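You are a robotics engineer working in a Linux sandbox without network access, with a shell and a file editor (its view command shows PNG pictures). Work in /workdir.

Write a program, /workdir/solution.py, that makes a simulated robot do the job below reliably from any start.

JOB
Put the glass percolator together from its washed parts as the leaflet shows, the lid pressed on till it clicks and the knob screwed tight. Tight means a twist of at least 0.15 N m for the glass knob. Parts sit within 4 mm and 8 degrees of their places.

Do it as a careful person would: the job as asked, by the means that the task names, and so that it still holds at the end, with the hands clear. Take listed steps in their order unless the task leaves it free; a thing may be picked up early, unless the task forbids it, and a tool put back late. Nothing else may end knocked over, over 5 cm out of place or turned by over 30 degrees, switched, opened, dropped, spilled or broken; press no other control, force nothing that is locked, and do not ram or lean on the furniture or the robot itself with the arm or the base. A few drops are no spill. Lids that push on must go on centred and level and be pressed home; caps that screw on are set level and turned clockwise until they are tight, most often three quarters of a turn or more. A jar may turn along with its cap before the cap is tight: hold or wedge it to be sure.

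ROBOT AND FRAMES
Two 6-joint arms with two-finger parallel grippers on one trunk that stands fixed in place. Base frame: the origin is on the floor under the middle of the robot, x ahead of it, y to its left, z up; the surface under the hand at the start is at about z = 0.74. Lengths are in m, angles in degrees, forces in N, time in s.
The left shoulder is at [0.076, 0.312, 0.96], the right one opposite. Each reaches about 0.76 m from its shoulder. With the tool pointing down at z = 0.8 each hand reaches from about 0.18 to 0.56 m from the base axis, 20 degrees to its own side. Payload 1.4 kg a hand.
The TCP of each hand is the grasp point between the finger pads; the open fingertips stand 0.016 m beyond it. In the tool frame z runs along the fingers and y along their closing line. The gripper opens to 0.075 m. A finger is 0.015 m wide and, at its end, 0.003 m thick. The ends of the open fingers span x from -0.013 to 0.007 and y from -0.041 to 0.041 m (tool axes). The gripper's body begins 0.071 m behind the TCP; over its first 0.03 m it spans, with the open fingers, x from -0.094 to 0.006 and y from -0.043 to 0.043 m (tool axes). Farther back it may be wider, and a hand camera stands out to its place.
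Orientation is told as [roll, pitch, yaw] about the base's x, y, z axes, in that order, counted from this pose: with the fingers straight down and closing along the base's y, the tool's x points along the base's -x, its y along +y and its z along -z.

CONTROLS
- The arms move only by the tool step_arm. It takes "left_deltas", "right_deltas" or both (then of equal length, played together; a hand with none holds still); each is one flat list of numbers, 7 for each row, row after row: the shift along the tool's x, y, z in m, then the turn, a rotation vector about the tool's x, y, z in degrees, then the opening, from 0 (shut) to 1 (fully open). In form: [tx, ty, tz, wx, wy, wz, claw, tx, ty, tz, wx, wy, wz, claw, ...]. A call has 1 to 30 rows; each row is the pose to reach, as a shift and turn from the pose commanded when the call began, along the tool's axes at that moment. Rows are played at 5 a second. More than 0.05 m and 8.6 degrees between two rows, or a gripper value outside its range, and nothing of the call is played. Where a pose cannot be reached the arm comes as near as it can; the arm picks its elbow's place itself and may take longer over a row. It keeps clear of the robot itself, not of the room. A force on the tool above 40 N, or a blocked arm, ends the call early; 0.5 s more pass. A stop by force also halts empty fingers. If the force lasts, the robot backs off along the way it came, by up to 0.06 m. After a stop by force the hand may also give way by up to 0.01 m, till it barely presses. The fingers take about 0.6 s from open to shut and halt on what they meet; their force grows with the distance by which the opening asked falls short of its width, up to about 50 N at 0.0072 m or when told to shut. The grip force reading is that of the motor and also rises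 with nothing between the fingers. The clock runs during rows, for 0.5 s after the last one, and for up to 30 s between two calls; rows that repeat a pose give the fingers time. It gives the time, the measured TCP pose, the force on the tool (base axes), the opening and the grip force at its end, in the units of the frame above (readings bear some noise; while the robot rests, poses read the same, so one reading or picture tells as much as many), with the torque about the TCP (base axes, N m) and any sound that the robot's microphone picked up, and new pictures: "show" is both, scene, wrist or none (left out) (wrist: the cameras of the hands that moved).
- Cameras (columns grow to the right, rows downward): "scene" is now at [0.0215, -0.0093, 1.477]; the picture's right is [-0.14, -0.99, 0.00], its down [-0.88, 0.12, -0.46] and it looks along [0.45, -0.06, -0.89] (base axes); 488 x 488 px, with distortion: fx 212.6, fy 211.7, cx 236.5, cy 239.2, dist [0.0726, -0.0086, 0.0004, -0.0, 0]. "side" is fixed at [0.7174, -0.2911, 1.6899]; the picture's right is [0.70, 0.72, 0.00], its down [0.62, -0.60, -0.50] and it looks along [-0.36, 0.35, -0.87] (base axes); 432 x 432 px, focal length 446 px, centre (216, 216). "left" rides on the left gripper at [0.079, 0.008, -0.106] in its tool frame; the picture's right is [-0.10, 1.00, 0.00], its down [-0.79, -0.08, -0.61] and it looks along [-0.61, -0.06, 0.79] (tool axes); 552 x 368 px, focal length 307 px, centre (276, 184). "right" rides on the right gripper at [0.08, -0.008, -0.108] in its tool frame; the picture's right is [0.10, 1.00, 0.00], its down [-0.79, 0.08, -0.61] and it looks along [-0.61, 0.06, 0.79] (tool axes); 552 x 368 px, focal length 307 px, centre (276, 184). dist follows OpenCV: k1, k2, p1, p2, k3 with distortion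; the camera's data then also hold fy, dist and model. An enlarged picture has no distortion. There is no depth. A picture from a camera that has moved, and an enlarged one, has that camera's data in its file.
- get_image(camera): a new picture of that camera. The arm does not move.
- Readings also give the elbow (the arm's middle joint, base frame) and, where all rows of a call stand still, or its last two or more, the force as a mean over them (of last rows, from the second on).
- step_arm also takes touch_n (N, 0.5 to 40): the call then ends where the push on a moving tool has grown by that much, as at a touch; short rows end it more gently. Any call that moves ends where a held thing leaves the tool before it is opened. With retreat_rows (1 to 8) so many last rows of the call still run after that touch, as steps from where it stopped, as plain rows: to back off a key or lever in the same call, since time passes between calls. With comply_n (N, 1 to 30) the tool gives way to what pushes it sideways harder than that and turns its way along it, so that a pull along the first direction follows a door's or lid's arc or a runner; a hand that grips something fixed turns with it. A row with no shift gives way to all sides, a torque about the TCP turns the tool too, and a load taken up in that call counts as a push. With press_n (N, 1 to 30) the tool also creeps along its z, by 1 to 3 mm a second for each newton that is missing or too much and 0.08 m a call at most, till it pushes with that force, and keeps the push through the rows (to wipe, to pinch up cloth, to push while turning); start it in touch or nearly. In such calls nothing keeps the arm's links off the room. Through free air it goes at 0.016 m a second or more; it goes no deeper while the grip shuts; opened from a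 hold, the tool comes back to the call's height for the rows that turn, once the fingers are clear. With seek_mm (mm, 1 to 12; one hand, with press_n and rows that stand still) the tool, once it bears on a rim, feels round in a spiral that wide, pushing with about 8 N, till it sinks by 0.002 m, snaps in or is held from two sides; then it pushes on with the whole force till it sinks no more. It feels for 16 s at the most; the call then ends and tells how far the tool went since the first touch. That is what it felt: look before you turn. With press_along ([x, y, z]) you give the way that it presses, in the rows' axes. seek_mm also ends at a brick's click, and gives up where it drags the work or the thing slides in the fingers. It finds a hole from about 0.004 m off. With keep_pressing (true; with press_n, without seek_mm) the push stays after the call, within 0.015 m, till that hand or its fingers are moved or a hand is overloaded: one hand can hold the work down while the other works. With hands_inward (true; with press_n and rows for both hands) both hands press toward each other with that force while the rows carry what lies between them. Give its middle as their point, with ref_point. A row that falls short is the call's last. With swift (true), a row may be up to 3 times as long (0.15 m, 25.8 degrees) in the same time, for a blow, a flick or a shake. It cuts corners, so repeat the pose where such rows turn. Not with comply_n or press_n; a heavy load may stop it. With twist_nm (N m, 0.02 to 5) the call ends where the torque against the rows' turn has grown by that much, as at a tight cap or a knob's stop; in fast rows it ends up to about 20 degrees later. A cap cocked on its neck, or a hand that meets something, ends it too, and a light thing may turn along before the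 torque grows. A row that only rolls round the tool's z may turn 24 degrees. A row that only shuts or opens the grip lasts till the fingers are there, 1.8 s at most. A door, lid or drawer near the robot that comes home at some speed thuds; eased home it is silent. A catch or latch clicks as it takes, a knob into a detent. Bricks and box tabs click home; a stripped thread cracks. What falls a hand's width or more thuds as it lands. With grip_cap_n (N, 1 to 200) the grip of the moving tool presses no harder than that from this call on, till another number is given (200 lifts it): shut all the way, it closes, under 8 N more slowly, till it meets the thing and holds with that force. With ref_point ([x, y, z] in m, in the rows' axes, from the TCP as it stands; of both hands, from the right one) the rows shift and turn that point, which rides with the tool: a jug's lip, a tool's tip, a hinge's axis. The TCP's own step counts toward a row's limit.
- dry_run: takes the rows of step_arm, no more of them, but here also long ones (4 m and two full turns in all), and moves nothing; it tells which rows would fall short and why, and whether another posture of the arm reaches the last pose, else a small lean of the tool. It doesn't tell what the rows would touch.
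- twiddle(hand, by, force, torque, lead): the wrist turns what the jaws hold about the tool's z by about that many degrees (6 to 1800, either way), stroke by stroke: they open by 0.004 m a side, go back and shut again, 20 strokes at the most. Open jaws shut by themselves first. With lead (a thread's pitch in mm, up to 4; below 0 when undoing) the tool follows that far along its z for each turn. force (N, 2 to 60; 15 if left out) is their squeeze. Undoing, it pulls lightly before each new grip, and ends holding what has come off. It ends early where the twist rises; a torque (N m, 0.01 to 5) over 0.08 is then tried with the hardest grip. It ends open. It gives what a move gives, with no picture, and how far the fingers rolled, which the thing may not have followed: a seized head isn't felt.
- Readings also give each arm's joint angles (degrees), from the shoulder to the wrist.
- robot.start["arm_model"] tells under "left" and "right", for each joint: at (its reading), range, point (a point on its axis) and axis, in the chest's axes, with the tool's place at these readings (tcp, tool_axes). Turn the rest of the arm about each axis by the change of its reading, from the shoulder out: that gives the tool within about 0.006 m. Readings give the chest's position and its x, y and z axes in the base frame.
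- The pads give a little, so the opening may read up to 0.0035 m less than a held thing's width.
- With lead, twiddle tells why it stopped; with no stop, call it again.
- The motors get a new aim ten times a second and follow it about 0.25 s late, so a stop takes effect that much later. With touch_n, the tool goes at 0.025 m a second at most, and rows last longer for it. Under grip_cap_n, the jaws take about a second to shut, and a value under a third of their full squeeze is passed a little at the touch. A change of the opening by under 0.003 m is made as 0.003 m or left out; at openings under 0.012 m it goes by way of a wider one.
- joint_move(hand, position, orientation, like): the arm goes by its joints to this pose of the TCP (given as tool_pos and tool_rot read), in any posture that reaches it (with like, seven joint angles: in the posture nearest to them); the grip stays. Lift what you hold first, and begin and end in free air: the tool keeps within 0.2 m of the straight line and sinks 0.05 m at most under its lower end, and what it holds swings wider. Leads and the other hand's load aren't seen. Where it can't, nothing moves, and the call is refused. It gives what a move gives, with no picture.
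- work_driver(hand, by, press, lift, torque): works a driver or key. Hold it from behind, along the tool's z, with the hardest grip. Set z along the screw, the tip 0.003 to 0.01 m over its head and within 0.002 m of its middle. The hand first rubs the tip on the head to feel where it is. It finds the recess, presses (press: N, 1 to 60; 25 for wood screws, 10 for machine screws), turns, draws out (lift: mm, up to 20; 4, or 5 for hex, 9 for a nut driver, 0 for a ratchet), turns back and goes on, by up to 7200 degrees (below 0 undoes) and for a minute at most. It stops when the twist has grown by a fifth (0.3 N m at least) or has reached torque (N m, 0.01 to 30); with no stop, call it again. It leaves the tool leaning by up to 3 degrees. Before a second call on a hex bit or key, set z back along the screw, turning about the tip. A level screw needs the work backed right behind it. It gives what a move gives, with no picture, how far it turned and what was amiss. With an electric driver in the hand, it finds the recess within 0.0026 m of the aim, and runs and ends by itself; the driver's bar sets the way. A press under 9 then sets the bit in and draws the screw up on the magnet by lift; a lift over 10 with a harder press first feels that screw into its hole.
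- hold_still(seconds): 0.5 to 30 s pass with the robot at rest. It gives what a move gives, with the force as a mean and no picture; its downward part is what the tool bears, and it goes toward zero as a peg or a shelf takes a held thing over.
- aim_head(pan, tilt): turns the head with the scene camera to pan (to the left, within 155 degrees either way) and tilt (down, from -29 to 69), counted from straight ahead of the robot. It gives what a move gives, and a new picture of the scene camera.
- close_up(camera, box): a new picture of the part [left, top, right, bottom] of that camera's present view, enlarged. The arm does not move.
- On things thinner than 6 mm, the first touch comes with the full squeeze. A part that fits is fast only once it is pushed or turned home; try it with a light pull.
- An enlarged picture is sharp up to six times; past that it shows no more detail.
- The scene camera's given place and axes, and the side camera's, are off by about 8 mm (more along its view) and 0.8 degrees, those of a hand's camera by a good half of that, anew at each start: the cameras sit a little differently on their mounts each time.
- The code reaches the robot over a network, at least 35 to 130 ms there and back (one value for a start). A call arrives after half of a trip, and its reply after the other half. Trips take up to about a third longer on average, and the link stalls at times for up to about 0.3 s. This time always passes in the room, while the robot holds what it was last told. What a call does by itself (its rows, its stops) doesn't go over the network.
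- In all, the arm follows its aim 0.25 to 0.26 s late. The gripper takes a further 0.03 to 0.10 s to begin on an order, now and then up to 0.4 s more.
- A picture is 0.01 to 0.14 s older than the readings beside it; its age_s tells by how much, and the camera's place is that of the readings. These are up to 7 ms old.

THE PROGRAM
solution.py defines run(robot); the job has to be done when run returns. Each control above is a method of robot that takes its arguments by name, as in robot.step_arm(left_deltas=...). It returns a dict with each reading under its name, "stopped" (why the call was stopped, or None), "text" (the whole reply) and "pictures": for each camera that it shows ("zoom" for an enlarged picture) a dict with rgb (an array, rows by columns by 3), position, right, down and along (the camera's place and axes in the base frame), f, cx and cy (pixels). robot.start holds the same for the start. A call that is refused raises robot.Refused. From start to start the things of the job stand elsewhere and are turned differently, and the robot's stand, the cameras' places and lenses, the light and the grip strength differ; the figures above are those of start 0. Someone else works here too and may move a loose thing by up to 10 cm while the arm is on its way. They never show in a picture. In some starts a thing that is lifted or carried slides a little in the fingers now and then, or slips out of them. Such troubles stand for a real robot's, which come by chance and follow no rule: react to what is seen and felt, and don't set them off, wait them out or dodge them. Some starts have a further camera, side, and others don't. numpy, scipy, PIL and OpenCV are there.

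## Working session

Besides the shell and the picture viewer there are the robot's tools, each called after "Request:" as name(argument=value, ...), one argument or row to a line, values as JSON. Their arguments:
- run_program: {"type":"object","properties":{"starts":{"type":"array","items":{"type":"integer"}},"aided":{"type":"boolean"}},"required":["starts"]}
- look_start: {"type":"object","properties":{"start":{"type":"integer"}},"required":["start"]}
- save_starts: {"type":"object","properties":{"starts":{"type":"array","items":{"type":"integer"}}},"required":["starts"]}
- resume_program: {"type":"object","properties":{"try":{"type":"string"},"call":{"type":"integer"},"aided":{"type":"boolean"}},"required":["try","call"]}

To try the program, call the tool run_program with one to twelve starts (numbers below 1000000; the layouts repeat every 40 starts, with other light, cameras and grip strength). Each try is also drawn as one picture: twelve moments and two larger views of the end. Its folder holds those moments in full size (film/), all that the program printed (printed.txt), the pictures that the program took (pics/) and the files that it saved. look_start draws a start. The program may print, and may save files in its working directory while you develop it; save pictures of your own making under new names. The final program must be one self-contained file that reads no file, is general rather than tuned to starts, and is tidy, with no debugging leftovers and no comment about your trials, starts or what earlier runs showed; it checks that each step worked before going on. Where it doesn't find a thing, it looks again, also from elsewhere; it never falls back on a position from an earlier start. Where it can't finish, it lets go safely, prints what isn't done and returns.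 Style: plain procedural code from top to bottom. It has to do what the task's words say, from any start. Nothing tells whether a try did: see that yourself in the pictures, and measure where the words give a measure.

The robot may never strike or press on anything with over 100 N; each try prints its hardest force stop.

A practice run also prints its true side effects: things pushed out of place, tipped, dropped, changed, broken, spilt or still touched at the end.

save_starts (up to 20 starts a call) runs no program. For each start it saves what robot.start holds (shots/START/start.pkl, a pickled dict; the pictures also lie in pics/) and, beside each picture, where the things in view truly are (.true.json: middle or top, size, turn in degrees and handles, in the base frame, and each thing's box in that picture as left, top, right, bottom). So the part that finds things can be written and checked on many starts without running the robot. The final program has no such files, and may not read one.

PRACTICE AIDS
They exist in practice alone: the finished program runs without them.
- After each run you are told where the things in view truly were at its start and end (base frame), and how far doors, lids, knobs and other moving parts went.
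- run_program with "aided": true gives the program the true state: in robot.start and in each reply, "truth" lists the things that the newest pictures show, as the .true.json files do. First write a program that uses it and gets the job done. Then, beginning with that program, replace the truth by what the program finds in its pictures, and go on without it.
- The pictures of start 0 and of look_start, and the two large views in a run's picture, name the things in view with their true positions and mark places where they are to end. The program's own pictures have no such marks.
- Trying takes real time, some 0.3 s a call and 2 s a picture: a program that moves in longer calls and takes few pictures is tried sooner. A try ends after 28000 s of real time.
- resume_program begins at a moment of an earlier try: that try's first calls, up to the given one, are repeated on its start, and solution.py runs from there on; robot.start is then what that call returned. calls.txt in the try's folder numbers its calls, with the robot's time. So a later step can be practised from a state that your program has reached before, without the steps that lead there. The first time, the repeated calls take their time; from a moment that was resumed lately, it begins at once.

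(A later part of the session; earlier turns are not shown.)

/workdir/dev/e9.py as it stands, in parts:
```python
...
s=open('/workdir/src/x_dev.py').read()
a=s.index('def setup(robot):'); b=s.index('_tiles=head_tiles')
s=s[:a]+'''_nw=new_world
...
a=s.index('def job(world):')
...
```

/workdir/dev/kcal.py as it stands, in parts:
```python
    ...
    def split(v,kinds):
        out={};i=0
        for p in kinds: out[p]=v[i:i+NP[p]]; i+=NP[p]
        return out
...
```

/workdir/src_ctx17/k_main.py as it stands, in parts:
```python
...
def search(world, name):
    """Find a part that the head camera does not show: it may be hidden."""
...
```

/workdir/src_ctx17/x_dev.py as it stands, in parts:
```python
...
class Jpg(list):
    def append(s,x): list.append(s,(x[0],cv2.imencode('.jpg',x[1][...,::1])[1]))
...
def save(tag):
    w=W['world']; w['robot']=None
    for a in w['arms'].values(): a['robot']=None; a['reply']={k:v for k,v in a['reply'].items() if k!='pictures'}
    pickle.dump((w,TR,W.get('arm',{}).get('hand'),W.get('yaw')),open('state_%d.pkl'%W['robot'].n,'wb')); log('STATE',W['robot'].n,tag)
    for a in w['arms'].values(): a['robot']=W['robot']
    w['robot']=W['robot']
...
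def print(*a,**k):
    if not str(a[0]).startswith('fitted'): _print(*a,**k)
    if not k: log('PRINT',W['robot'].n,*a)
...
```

View /workdir/runs/089_start233/film.png

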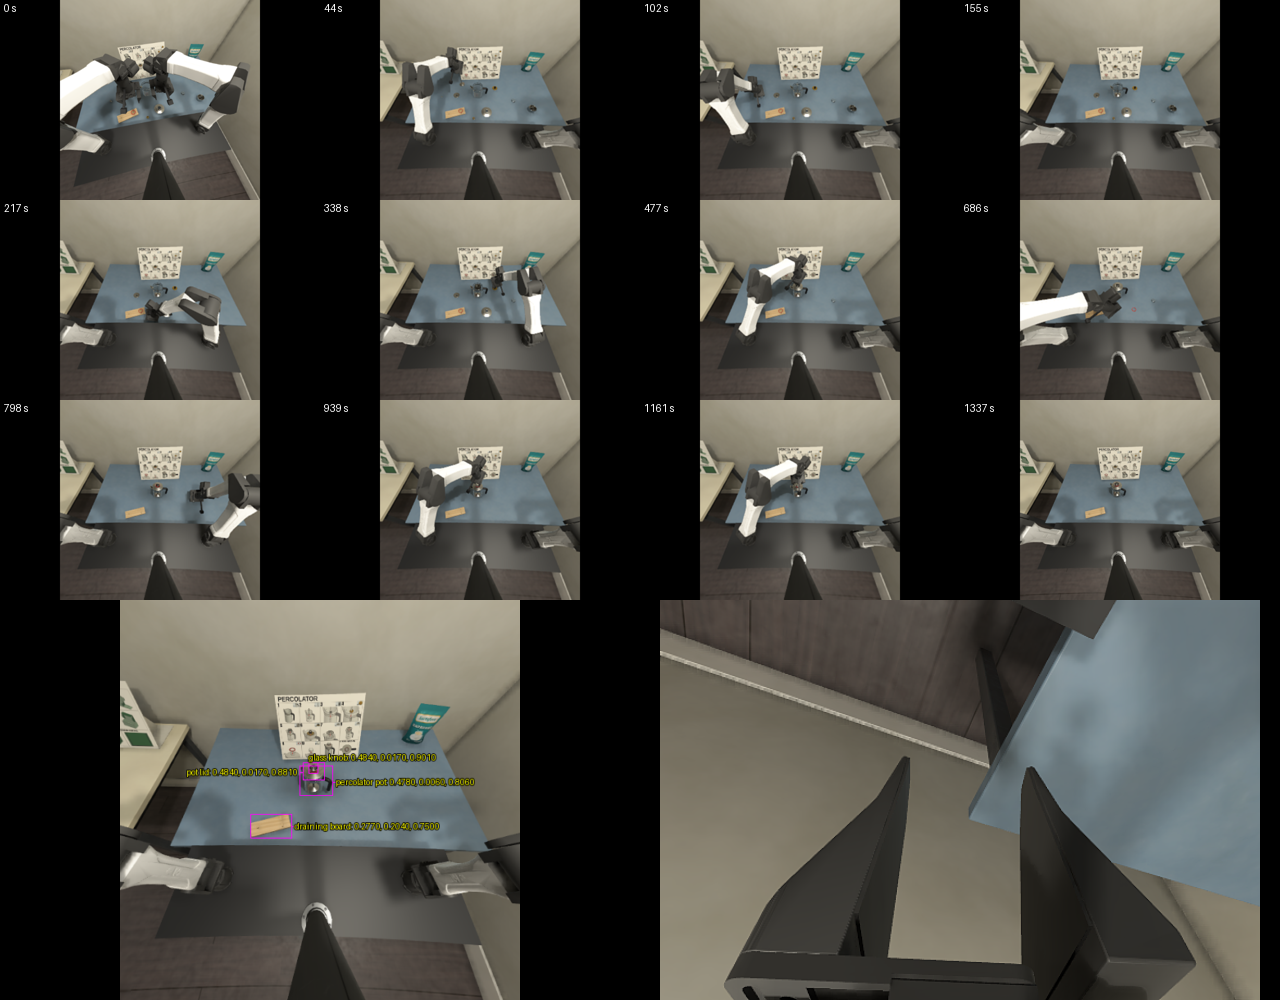

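```bash
cd /workdir; for r in 070_start122 068_start92 072_start132; do echo == $r; grep "stroke\|twist knob" runs/$r/log.txt | sed 's/true-pot.*F /F /' | cut -c1-140 | awk 'NR==1 || NR%3==0 || /force=27/' | tail -26; done; grep -h "pot" runs/055_start59/printed.txt | head
```

```text
== 070_start122
  545 stroke knob left=1.0 pitch=-22.0 first=23.2 last=-96.8
  594 twist knob by=12.0 torque=0.1 extra=0.01 force=16.0 F [-5.  2. 16.] yaws [78.0, 127.0, -177.0]
  669 twist knob by=12.0 torque=0.08 extra=-0.01 force=16.0 F [-5.  2. 15.] yaws [75.0, 126.0, -178.0]
  754 twist knob by=12.0 torque=0.12 extra=0.03 force=16.0 F [-6.  3. 16.] yaws [68.0, 126.0, -179.0]
  804 twist knob by=120.0 torque=0.23 extra=0.14 force=27.0 F [-0. -1. 23.] yaws [-55.0, 120.0, 177.0]
  806 twist knob by=114.0 torque=0.27 extra=0.18 force=27.0 F [ 2. -2. 23.] yaws [-60.0, 116.0, 174.0]
  808 twist knob by=108.0 torque=0.24 extra=0.16 force=27.0 F [ 0. -2. 24.] yaws [-65.0, 111.0, 171.0]
  810 twist knob by=102.0 torque=0.26 extra=0.18 force=27.0 F [ 0. -4. 23.] yaws [-70.0, 107.0, 169.0]
  812 twist knob by=96.0 torque=0.32 extra=0.23 force=27.0 F [ 0. -1. 24.] yaws [-75.0, 102.0, 167.0]
  814 twist knob by=90.0 torque=0.29 extra=0.21 force=27.0 F [ 0. -3. 24.] yaws [-80.0, 98.0, 166.0]
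== 068_start92
  486 stroke knob left=0.0 pitch=-16.0 first=79.52 last=-40.48
  532 twist knob by=12.0 torque=0.07 extra=0.0 force=16.0 F [-5. -1. 14.] yaws [178.0, -6.0, -34.0]
  598 twist knob by=12.0 torque=0.05 extra=-0.01 force=16.0 F [-5. -3. 15.] yaws [-178.0, -6.0, -35.0]
  663 twist knob by=12.0 torque=0.04 extra=-0.03 force=16.0 F [-4. -3. 15.] yaws [-177.0, -7.0, -35.0]
  719 twist knob by=108.0 torque=0.24 extra=0.17 force=16.0 F [ 3. -0. 16.] yaws [41.0, -17.0, -44.0]
  722 twist knob by=96.0 torque=0.3 extra=0.24 force=27.0 F [ 4. -0. 26.] yaws [36.0, -19.0, -44.0]
  724 twist knob by=90.0 torque=0.26 extra=0.2 force=27.0 F [ 2. -1. 26.] yaws [32.0, -22.0, -46.0]
  726 twist knob by=84.0 torque=0.33 extra=0.27 force=27.0 F [ 2. -1. 25.] yaws [27.0, -26.0, -47.0]
== 072_start132
  444 stroke knob left=0.0 pitch=-16.0 first=78.09 last=-41.91
  492 twist knob by=12.0 torque=0.05 extra=-0.01 force=16.0 F [-6. -3. 16.] yaws [177.0, -2.0, -35.0]
  555 twist knob by=12.0 torque=0.05 extra=-0.02 force=16.0 F [-5. -2. 15.] yaws [176.0, -2.0, -35.0]
  617 twist knob by=12.0 torque=0.08 extra=0.01 force=16.0 F [-5. -3. 15.] yaws [176.0, -3.0, -36.0]
  655 twist knob by=108.0 torque=0.22 extra=0.15 force=27.0 F [ 2. -2. 25.] yaws [39.0, -11.0, -41.0]
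  657 twist knob by=102.0 torque=0.31 extra=0.24 force=27.0 F [ 4. -1. 26.] yaws [34.0, -14.0, -42.0]
  659 twist knob by=96.0 torque=0.29 extra=0.22 force=27.0 F [ 2.  0. 24.] yaws [30.0, -18.0, -43.0]
glass knob: the pot is not where it was
```

```bash
cd /workdir; cat > dev/t27.py <<'E'
import sys
sys.argv[0]='x'
exec(open('/workdir/dev/t22.py').read())
d='/workdir/runs/'+sys.argv[1]+'/pics/'
fs=sorted(glob.glob(d+'*_zoom.png'))[-int(sys.argv[2]):]
W=Image.new('RGB',(6*276,184*((len(fs)+5)//6)))
for i,f in enumerate(fs):
    W.paste(Image.open(f).convert('RGB').rotate(180).resize((276,184)),(i%6*276,i//6*184))
W.save('/workdir/tmp/a.png')
E
python3 dev/t27.py 089_start233 30; tail -120 runs/089_start233/calls.txt | awk '{printf "%s ", ($4=="close_up")?"|":"."}'
```

```text
. . . . . . . | . . . . . . . . . . . . . . . . . . . . | . . . . . . . . . . . . . . . . . . . . . | . . . . . . . . . . . . . . . . . . . . . . . . . . . . . . . . . . . | . . . . . . . . . . . . . . . . . . . . . . . . . . . . | | | . . 
```

View /workdir/tmp/a.png

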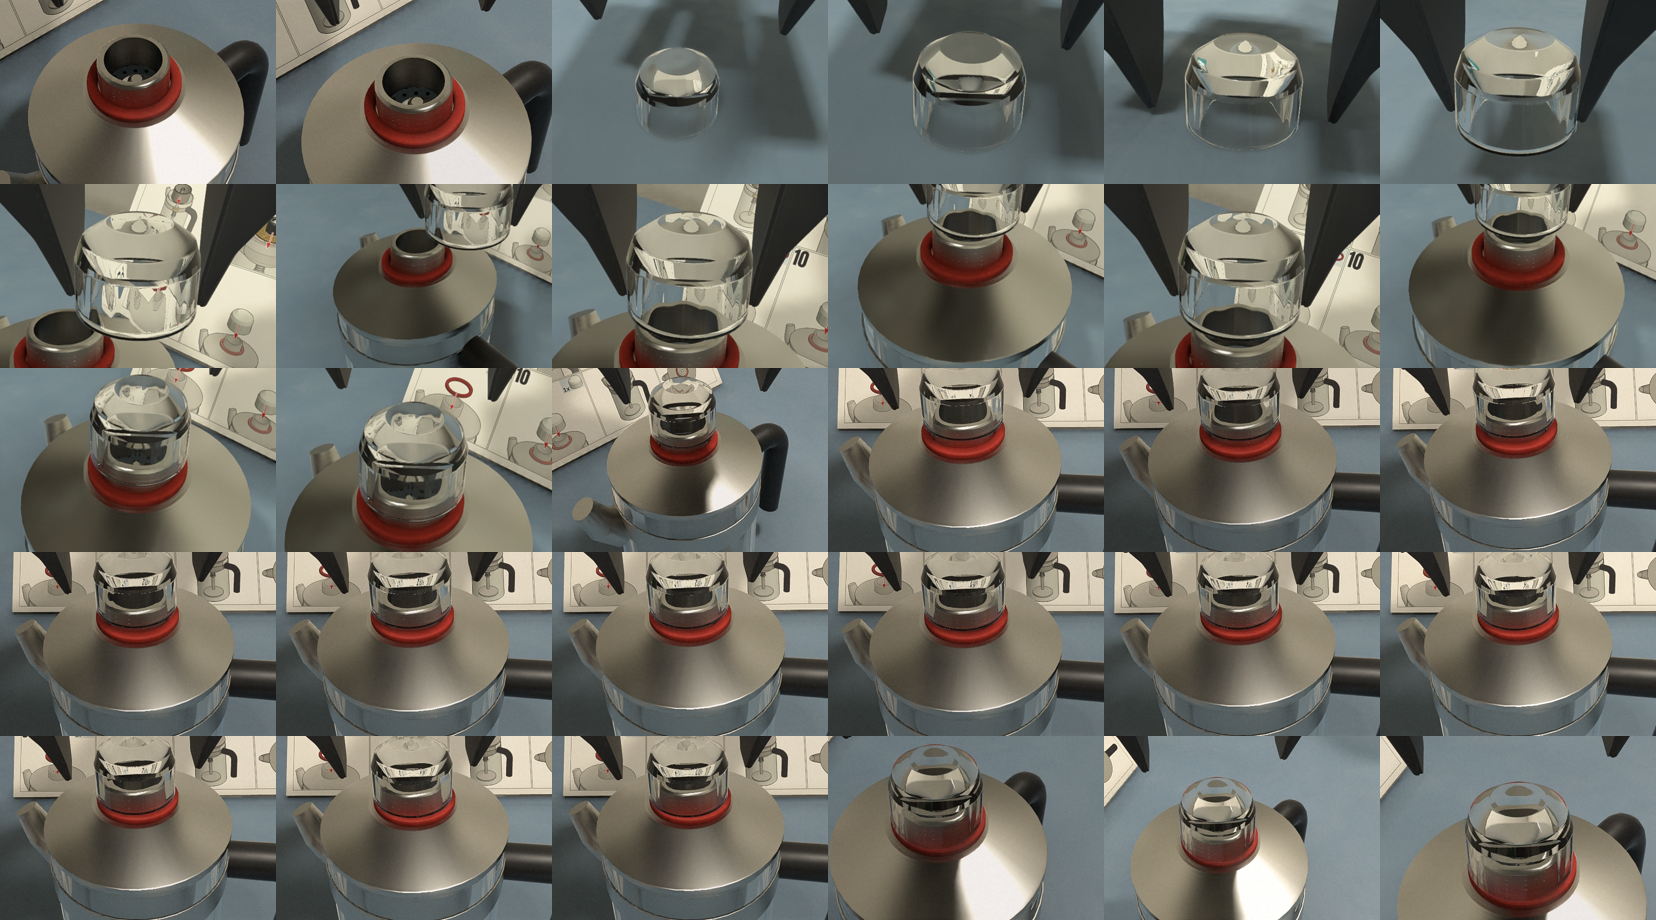

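```bash
cd /workdir; python3 - <<'E'
import glob,re,numpy as np
rows=[]
for f in sorted(glob.glob('/workdir/runs/0[5-8]*/log.txt')):
    L=[l for l in open(f) if 'twist knob' in l and 'yaws' in l]
    if not L: continue
    R=[(float(re.search('extra=(\S+)',l).group(1)),float(re.search('force=(\S+)',l).group(1)),eval(l.split('yaws')[1])) for l in L]
    k=len(R)
    while k>0 and R[k-1][0]>0.08: k-=1
    st=R[k:]; 
    if not st: continue
    d=lambda a,b:round((a-b+180)%360-180)
    prev=R[k-1][2]
    rows.append((d(R[0][2][2],R[-1][2][2]),f.split('/')[3],len(st),[s[0] for s in st],'rel',[d(prev[0]-prev[1],s[2][0]-s[2][1]) for s in st][-4:],'lid',d(R[0][2][1],R[-1][2][1])))
rows.sort()
for r in rows[-14:]: print(*r)
print(np.bincount([r[2] for r in rows]))
print([r[3] for r in rows if r[2]>5 and r[0]<6])
E
```

```text
4 072_start129 5 [0.12, 0.2, 0.2, 0.18, 0.24] rel [9, 11, 12, 12] lid 18
5 050_start27 4 [0.17, 0.22, 0.22, 0.26] rel [18, 20, 21, 21] lid 13
6 050_start63 4 [0.17, 0.21, 0.24, 0.21] rel [6, 8, 10, 10] lid 17
6 058_start53 6 [0.15, 0.16, 0.17, 0.19, 0.21, 0.23] rel [15, 16, 16, 17] lid 19
6 059_start64 4 [0.17, 0.23, 0.26, 0.21] rel [5, 6, 7, 7] lid 18
6 067_start81 6 [0.09, 0.13, 0.16, 0.19, 0.2, 0.25] rel [16, 17, 18, 18] lid 16
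6 072_start130 5 [0.18, 0.21, 0.21, 0.18, 0.24] rel [9, 10, 10, 10] lid 19
7 050_start50 5 [0.15, 0.15, 0.19, 0.21, 0.23] rel [7, 8, 9, 9] lid 17
8 072_start125 4 [0.09, 0.19, 0.22, 0.21] rel [19, 21, 23, 24] lid 14
8 072_start132 4 [0.2, 0.15, 0.24, 0.22] rel [7, 8, 10, 10] lid 16
10 050_start42 5 [0.16, 0.18, 0.19, 0.22, 0.21] rel [10, 11, 12, 12] lid 19
13 068_start92 4 [0.17, 0.24, 0.2, 0.27] rel [4, 7, 8, 9] lid 21
17 070_start122 7 [0.12, 0.14, 0.18, 0.16, 0.18, 0.23, 0.21] rel [118, 119, 119, 120] lid 29
65 055_start59 2 [0.28, 0.23] rel [0, 0] lid 93
[ 0  0  1  0 36 20  9  3  0  0  1]
[[0.16, 0.21, 0.19, 0.17, 0.2, 0.24], [0.12, 0.17, 0.18, 0.17, 0.23, 0.26], [0.1, 0.16, 0.14, 0.2, 0.22, 0.31], [0.22, 0.18, 0.17, 0.21, 0.21, 0.18], [0.09, 0.12, 0.18, 0.22, 0.18, 0.27], [0.15, 0.14, 0.18, 0.2, 0.19, 0.18, 0.17, 0.22, 0.18, 0.19], [0.17, 0.19, 0.15, 0.21, 0.17, 0.21, 0.23], [0.1, 0.09, 0.17, 0.18, 0.2, 0.21, 0.24], [0.12, 0.19, 0.12, 0.2, 0.22, 0.23], [0.09, 0.15, 0.16, 0.17, 0.25, 0.25]]<stdin>:6: SyntaxWarning: invalid escape sequence '\S'
<stdin>:6: SyntaxWarning: invalid escape sequence '\S'
```

```bash
cd /workdir; sed -n '/^def rim_grip/,$p' src/j_route.py
```

```text
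def rim_grip(world, shift):
    """The best way to slide the pot by that shift, held by the hind side of its rim: the cost, the arm and its pose."""
    way, handle, grips = heading(shift), world["parts"][POT][:3, 0], []
    rest = dict(world, parts={name: pose for name, pose in world["parts"].items() if name != POT})
    passed = pot_axis(world) + np.linspace(0, shift, 6)[1:]
    room = min(room_on_table(rest, POT, passed + x * handle).min() - radius for x, radius in ((0, 0.046), (0.07, 0.02)))
    # The handle and the spout are no places to grip.
    for arm in world["arms"].values() if abs(level(way) @ handle) < 0.88 and room > 0.008 else ():
        for yaw in (way + 90, way - 90):
            for pitch in (-10, -22):
                goal = grip_pose(POT, pot_axis(world) - POT_WALL * level(way), yaw, pitch)
                cost = postures(world, arm, shifted(goal, np.outer([0, 1], shift)), 0.05 * UP, RIM_GAP, (POT,))[1]
                grips.append((cost.max() + crowding(room), arm, goal))
    return min(grips, key=lambda x: x[0], default=[np.inf] * 3)


def slide_plan(world, name):
    """The best way to slide the pot away from a part that it keeps the hands from: the cost of the part's next move
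    after that, the arm, its pose on the pot's rim, and the shift."""
    at, plans = foot(name, world["parts"][name]), []
    for way in heading(pot_axis(world) - at) + np.arange(-75, 76, 15):
        for shift in np.outer(POT_SLIDES, level(way)):
            cost, arm, goal = rim_grip(world, shift)
            if cost < np.inf:
                after = dict(world, parts={**world["parts"], POT: shifted(world["parts"][POT], shift)})
                take = min(grip_costs(after, each, name, at[None], PITCHES)[1].min() for each in world["arms"].values())
                plans.append((cost + 10 * np.linalg.norm(shift) + 3 * take, after, arm, goal, shift))
    cost, after, *plan = min(plans, key=lambda x: x[0], default=[np.inf] * 5)
    return route(after, name)[0] if cost < np.inf else cost, *plan


def slide_pot(world, arm, goal, shift):
    """Grip the pot by its rim and slide it over the table."""
    park(world, arm["other"])
    goal = shifted(goal, -pot_axis(world))
    come_to_pot(world, arm, [shifted(goal, pot_axis(world, 0.05))], RIM_GAP)
    for height in (0.05, 0.02):
        reach(arm, shifted(goal, pot_axis(world, height)), pace=0.5)
    see_pot(world, arm, 0.006)
    settle(arm, PAD, carry(goal, PAD) + pot_axis(world, 0.02), 0.001, 0.004)
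    reach(arm, shifted(goal, pot_axis(world)), pace=0.3, free=False)
    settle(arm, PAD, carry(goal, PAD) + pot_axis(world), 0.0015, 0.002)
    set_gap(arm, 0, grip_cap_n=GRIP[POT][2])
    start = tool_pose(arm)
    note("rim", POT)
    shove(arm, shifted(start, np.linspace(0 * UP, shift, int(300 * np.linalg.norm(shift)))[1:]), PAD, 3)
    # The soft wrist trails its aim while it pushes, so it is aimed as much beyond the goal.
    lag = (carry(start, PAD) + shift - carry(tool_pose(arm), PAD)) * [1, 1, 0]
    shove(arm, shifted(start, np.linspace(shift, shift + lag * min(1, 0.012 / np.linalg.norm(lag)), 4)), PAD, 3)
    press(arm, PAD, 0)
    world["parts"][POT] = shifted(world["parts"][POT], (carry(tool_pose(arm), PAD) - carry(start, PAD)) * [1, 1, 0])
    note("slid", POT)
    set_gap(arm, RIM_GAP)
    rise(arm, 0.05, pace=0.5)
    see_pot(world, arm, 0.008)


def inspect(world, name):
    """Look at a part from well above, with the hand on its side."""
    pose = world["parts"][name]
    arm = world["arms"]["left" if pose[1, 3] > pot_axis(world)[1] else "right"]
    rots = attitude(heading(pose[:3, 3] - arm["base"]) + np.array([0, 45, -45, 90, -90]), 0)
    goals = [frame(rot, pose[:3, 3] + 0.19 * UP + 0.06 * rot[:, 0]) for rot in rots]
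    park(world, arm["other"])
    travel(world, arm, vantage(world, arm, goals, carry(pose, MODELS[name]["at"][::9]), 0.015, 0.03), 0.03)
    sight(world, arm, name)


def make_room(world, name, cost):
    """Slide the open pot aside, if that makes a part much easier to take than at this cost.
    First a hand has to have seen the part there. Gives whether a move was made."""
    home = pot_axis(world) if world["pot home"] is None else world["pot home"]
    near = np.linalg.norm(home - world["parts"][name][:3, 3]) < 0.17
    if not near or name in (LID, RING, KNOB) or np.linalg.norm(home - pot_axis(world)) > 0.03:
        return False
    less, *plan = slide_plan(world, name)
    if less >= cost - 2:
        return False
    if name in world["rough"]:
        inspect(world, name)
    else:
        note("route", POT, slide=less, left=plan[0]["hand"] == "left", shift=plan[2] * 1000)
        world["pot home"] = home
        slide_pot(world, *plan)
    return True


def slide_back(world):
    """If the pot has been slid aside, bring it back."""
    if world["pot home"] is not None:
        shift = (world["pot home"] - pot_axis(world)) * [1, 1, 0]
        cost, *plan = rim_grip(world, shift)
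        if cost < np.inf and np.linalg.norm(shift) > 0.025:
            slide_pot(world, *plan, shift)
        world["pot home"] = None


def drag(world, name):
    """Bring a part that no hand can take to where one can, with the shut fingertips."""
    before, (cost, *plan) = world["parts"][name], drag_plan(world, name)
    if cost == np.inf:
        world["not at"] += [(name, before[:3, 3])] * (name in world["rough"])
        raise Trouble("no hand can take the %s where it is" % name)
    arm, yaw, pitch, rot, tip, shift = plan
    note("route", name, drag=1, left=arm["hand"] == "left", yaw=yaw, pitch=pitch, shift=shift)
    world["failed"].append((arm["hand"], yaw, pitch))
    park(world, arm["other"])
    above = frame(rot, summit(name, before) + 0.04 * UP - rot @ tip)
    points = carry(before, MODELS[name]["at"][::9])
    travel(world, arm, vantage(world, arm, higher(above), points, unsure(arm, before[:3, 3]) / 2, 0.002), 0.002)
    pose = sight(world, arm, name)
    if on_edge(name, pose) != on_edge(name, before):
        return
    for height in (0.02, 0.008):
        reach(arm, frame(rot, summit(name, pose) + height * UP - rot @ tip), pace=0.5)
        pose = sight_again(arm, name, pose)
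    top = summit(name, pose)
    if on_edge(name, pose):
        way = unit(pose[:3, 2] * [1, 1, 0]) * np.sign(pose[:3, 2] @ shift)
        world["parts"][name] = upright(np.r_[(top + topple(arm, rot, tip, top, way))[:2], TABLE])
    else:
        world["parts"][name] = shifted(pose, slide_along(arm, rot, tip, top, shift))
    note("dragged", name)
    world["rough"].add(name)
    rise(arm, 0.04, pace=0.5)


def route(world, name):
    """The best next move for a part on the table: its cost, the arm, its yaw and pitch to take the part with, and
    where that goes. This is None for the pot; else it is a point on the table, with the hand's yaw and pitch there."""
    if on_edge(name, world["parts"][name]):
        return [np.inf]
    tipped = name in TIPPED and not standing(world["parts"][name])
    moves = moves_tipped(world, name) if tipped else moves_standing(world, name)
    return min(moves, key=lambda x: x[0], default=[np.inf])
```

```bash
cd /workdir && cmp solution.py tmp/final_v5.py && echo SAME && wc -l solution.py && python3 -c "import ast;ast.parse(open('solution.py').read());print('parses')" && grep -nE "open\(|pickle|truth|imwrite|\.save\(|np\.load|start [0-9]|trial|DEBUG|debug" solution.py | head -20; sed -n 1,60p solution.py
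```

```text
SAME
2620 solution.py
parses
"""Put the glass percolator together.

The head camera finds the parts. Each part is then picked and set in its place under the eye of the hand's
own camera, which fits edge models of the parts to its pictures. Lengths are in m and angles in degrees,
except in the edge models, which are written in mm. Poses are 4 x 4 frames in the base frame; a part's own
frame has its origin in the middle of its underside and z along its axis.
"""
import cv2
import numpy as np
from scipy.spatial import ConvexHull
from scipy.spatial.transform import Rotation

TABLE = 0.74
UP = np.array([0.0, 0.0, 1.0])
DOWN = np.diag([-1.0, 1.0, -1.0])
HANDS = ("left", "right")
FULL_GAP = 0.075

POT, STEM, SPRING, COLLAR = "percolator pot", "pump stem", "basket spring", "brass collar"
BASKET, FILTER, PLATE, LID = "coffee basket", "mesh filter", "spreader plate", "pot lid"
RING, KNOB = "sealing ring", "glass knob"
ORDER = (STEM, SPRING, COLLAR, BASKET, FILTER, PLATE, LID, RING, KNOB)

# Outer radius and height of each part.
SIZE = {POT: (0.046, 0.133), STEM: (0.028, 0.142), SPRING: (0.007, 0.018), COLLAR: (0.010, 0.009),
        BASKET: (0.030, 0.036), FILTER: (0.0265, 0.020), PLATE: (0.030, 0.015), LID: (0.046, 0.032),
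        RING: (0.020, 0.004), KNOB: (0.019, 0.028)}


class Trouble(Exception):
    """A step did not work out."""


# ---------------------------------------------------------------- geometry

def unit(v):
    return v / np.linalg.norm(v, axis=-1, keepdims=True)


def turn(vector):
    return Rotation.from_rotvec(vector).as_matrix()


def turn_of(rot):
    return Rotation.from_matrix(rot).as_rotvec()


def frame(rot, pos):
    out = np.zeros(np.broadcast_shapes(np.shape(rot)[:-2], np.shape(pos)[:-1]) + (4, 4))
    out[..., :3, :3], out[..., :3, 3], out[..., 3, 3] = rot, pos, 1
    return out


def upright(pos):
    return frame(np.eye(3), pos)


def shifted(pose, by):
    return frame(pose[..., :3, :3], pose[..., :3, 3] + by)
```

```bash
cd /workdir && grep -n "#" solution.py | head -150; echo; grep -n "print(" solution.py | head -60
```

```text
24:# Outer radius and height of each part.
34:# ---------------------------------------------------------------- geometry
90:# ---------------------------------------------------------------- the arms
95:# The elbow's range. Nearer to the straight arm than this, the hand does not go where it is sent.
97:# A shoulder that trails its aim by much more than this counts as blocked, and the move is stopped.
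99:# A resting hand that reads more upward force than this (N) bears on something.
101:# Balls (x, y, z, radius in mm, tool frame) that fill one finger, y counted from its pad, and the hand.
338:# ---------------------------------------------------------------- keeping clear
398:    # The robot keeps itself clear by what its motors read, and as if the fingers were always wide open.
405:    # The table is no hindrance to the fingers and what they hold.
473:# ---------------------------------------------------------------- edge models in pictures
641:        # A bare wire: its nearer runs hide the farther ones.
779:# One finger's corners (x, distance from its pad, z in mm): its outline as its camera sees it, and its two bodies.
810:# ---------------------------------------------------------------- seeing with the hands
910:# ---------------------------------------------------------------- finding the parts with the head camera
989:    # Whatever the light, the table is bluer than the floor and the robot.
1182:# The share of its edges that the head camera has to find for the part to count as seen.
1239:# ---------------------------------------------------------------- taking a part
1241:# The part's width where it is gripped, how high above its underside the fingertips go, and the squeeze in N.
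1245:# The share of its edges that a hand's camera has to find for the part to count as seen.
1248:# For a part that has tipped over: the tilts at which it rests, where along its axis it is gripped and its width there,
1249:# and from how far askew it falls into the next better rest.
1284:        # On its blocks the ring has room beneath it. It is gripped a little inside of its wall's middle,
1285:        # so that it can only tip toward the far side.
1408:    # Of two fits that are about as good, the one that is nearer to what was expected is kept.
1423:        # Seen edge on, the rims of a part fit any straight line.
1509:        # First a wide look, then a close one at the best find.
1534:    # A weak fit that is far off is worth less than what was seen before.
1614:# ---------------------------------------------------------------- setting a part in its place
1617:# Heights above the table: of what the part has to go over, and of its underside when it is let go and when seated.
1621:# These have room at first, and have to be lined up only at this height:
1622:# with the pot's floor, the basket's tube and the pot's rim.
1626:# How the ring may catch on the lid's neck: its tilt, and how far it hangs out to its low side.
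1673:        # The held lid hides most of the pot from close above it, where the pot has been seen just before.
1762:            # Deep in the pot, the stem is seen through glass, which bends its outline.
1767:            # Squeezed at its wall and seen at a slant, the ring looks nearer than it is.
1944:        # The finger inside the ring comes down on the lid's neck.
1969:# ---------------------------------------------------------------- screwing the knob tight
2071:# ---------------------------------------------------------------- which hand takes a part where
2156:            # Once the ring lies on the bare table, only the very fingertips get hold of it.
2198:        # The whole length of the part has to lie on free table.
2287:    # The handle and the spout are no places to grip.
2326:    # The soft wrist trails its aim while it pushes, so it is aimed as much beyond the goal.
2413:# ---------------------------------------------------------------- the job
2416:# A step may end in a trouble that it has noticed, or over a picture or a pose that cannot be reckoned with.
2574:                # The ring counts only once it has been seen to lie flat.

2571:            print("%s: %s" % (name, trouble))
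2593:            print("while clearing the hands: %s" % trouble)
2616:            print("fitted: the %s" % to_do.pop(0))
2618:        print("giving up: %s" % trouble)
2620:    print("not done: " + ", ".join(to_do) if to_do else "The percolator is put together.")
```

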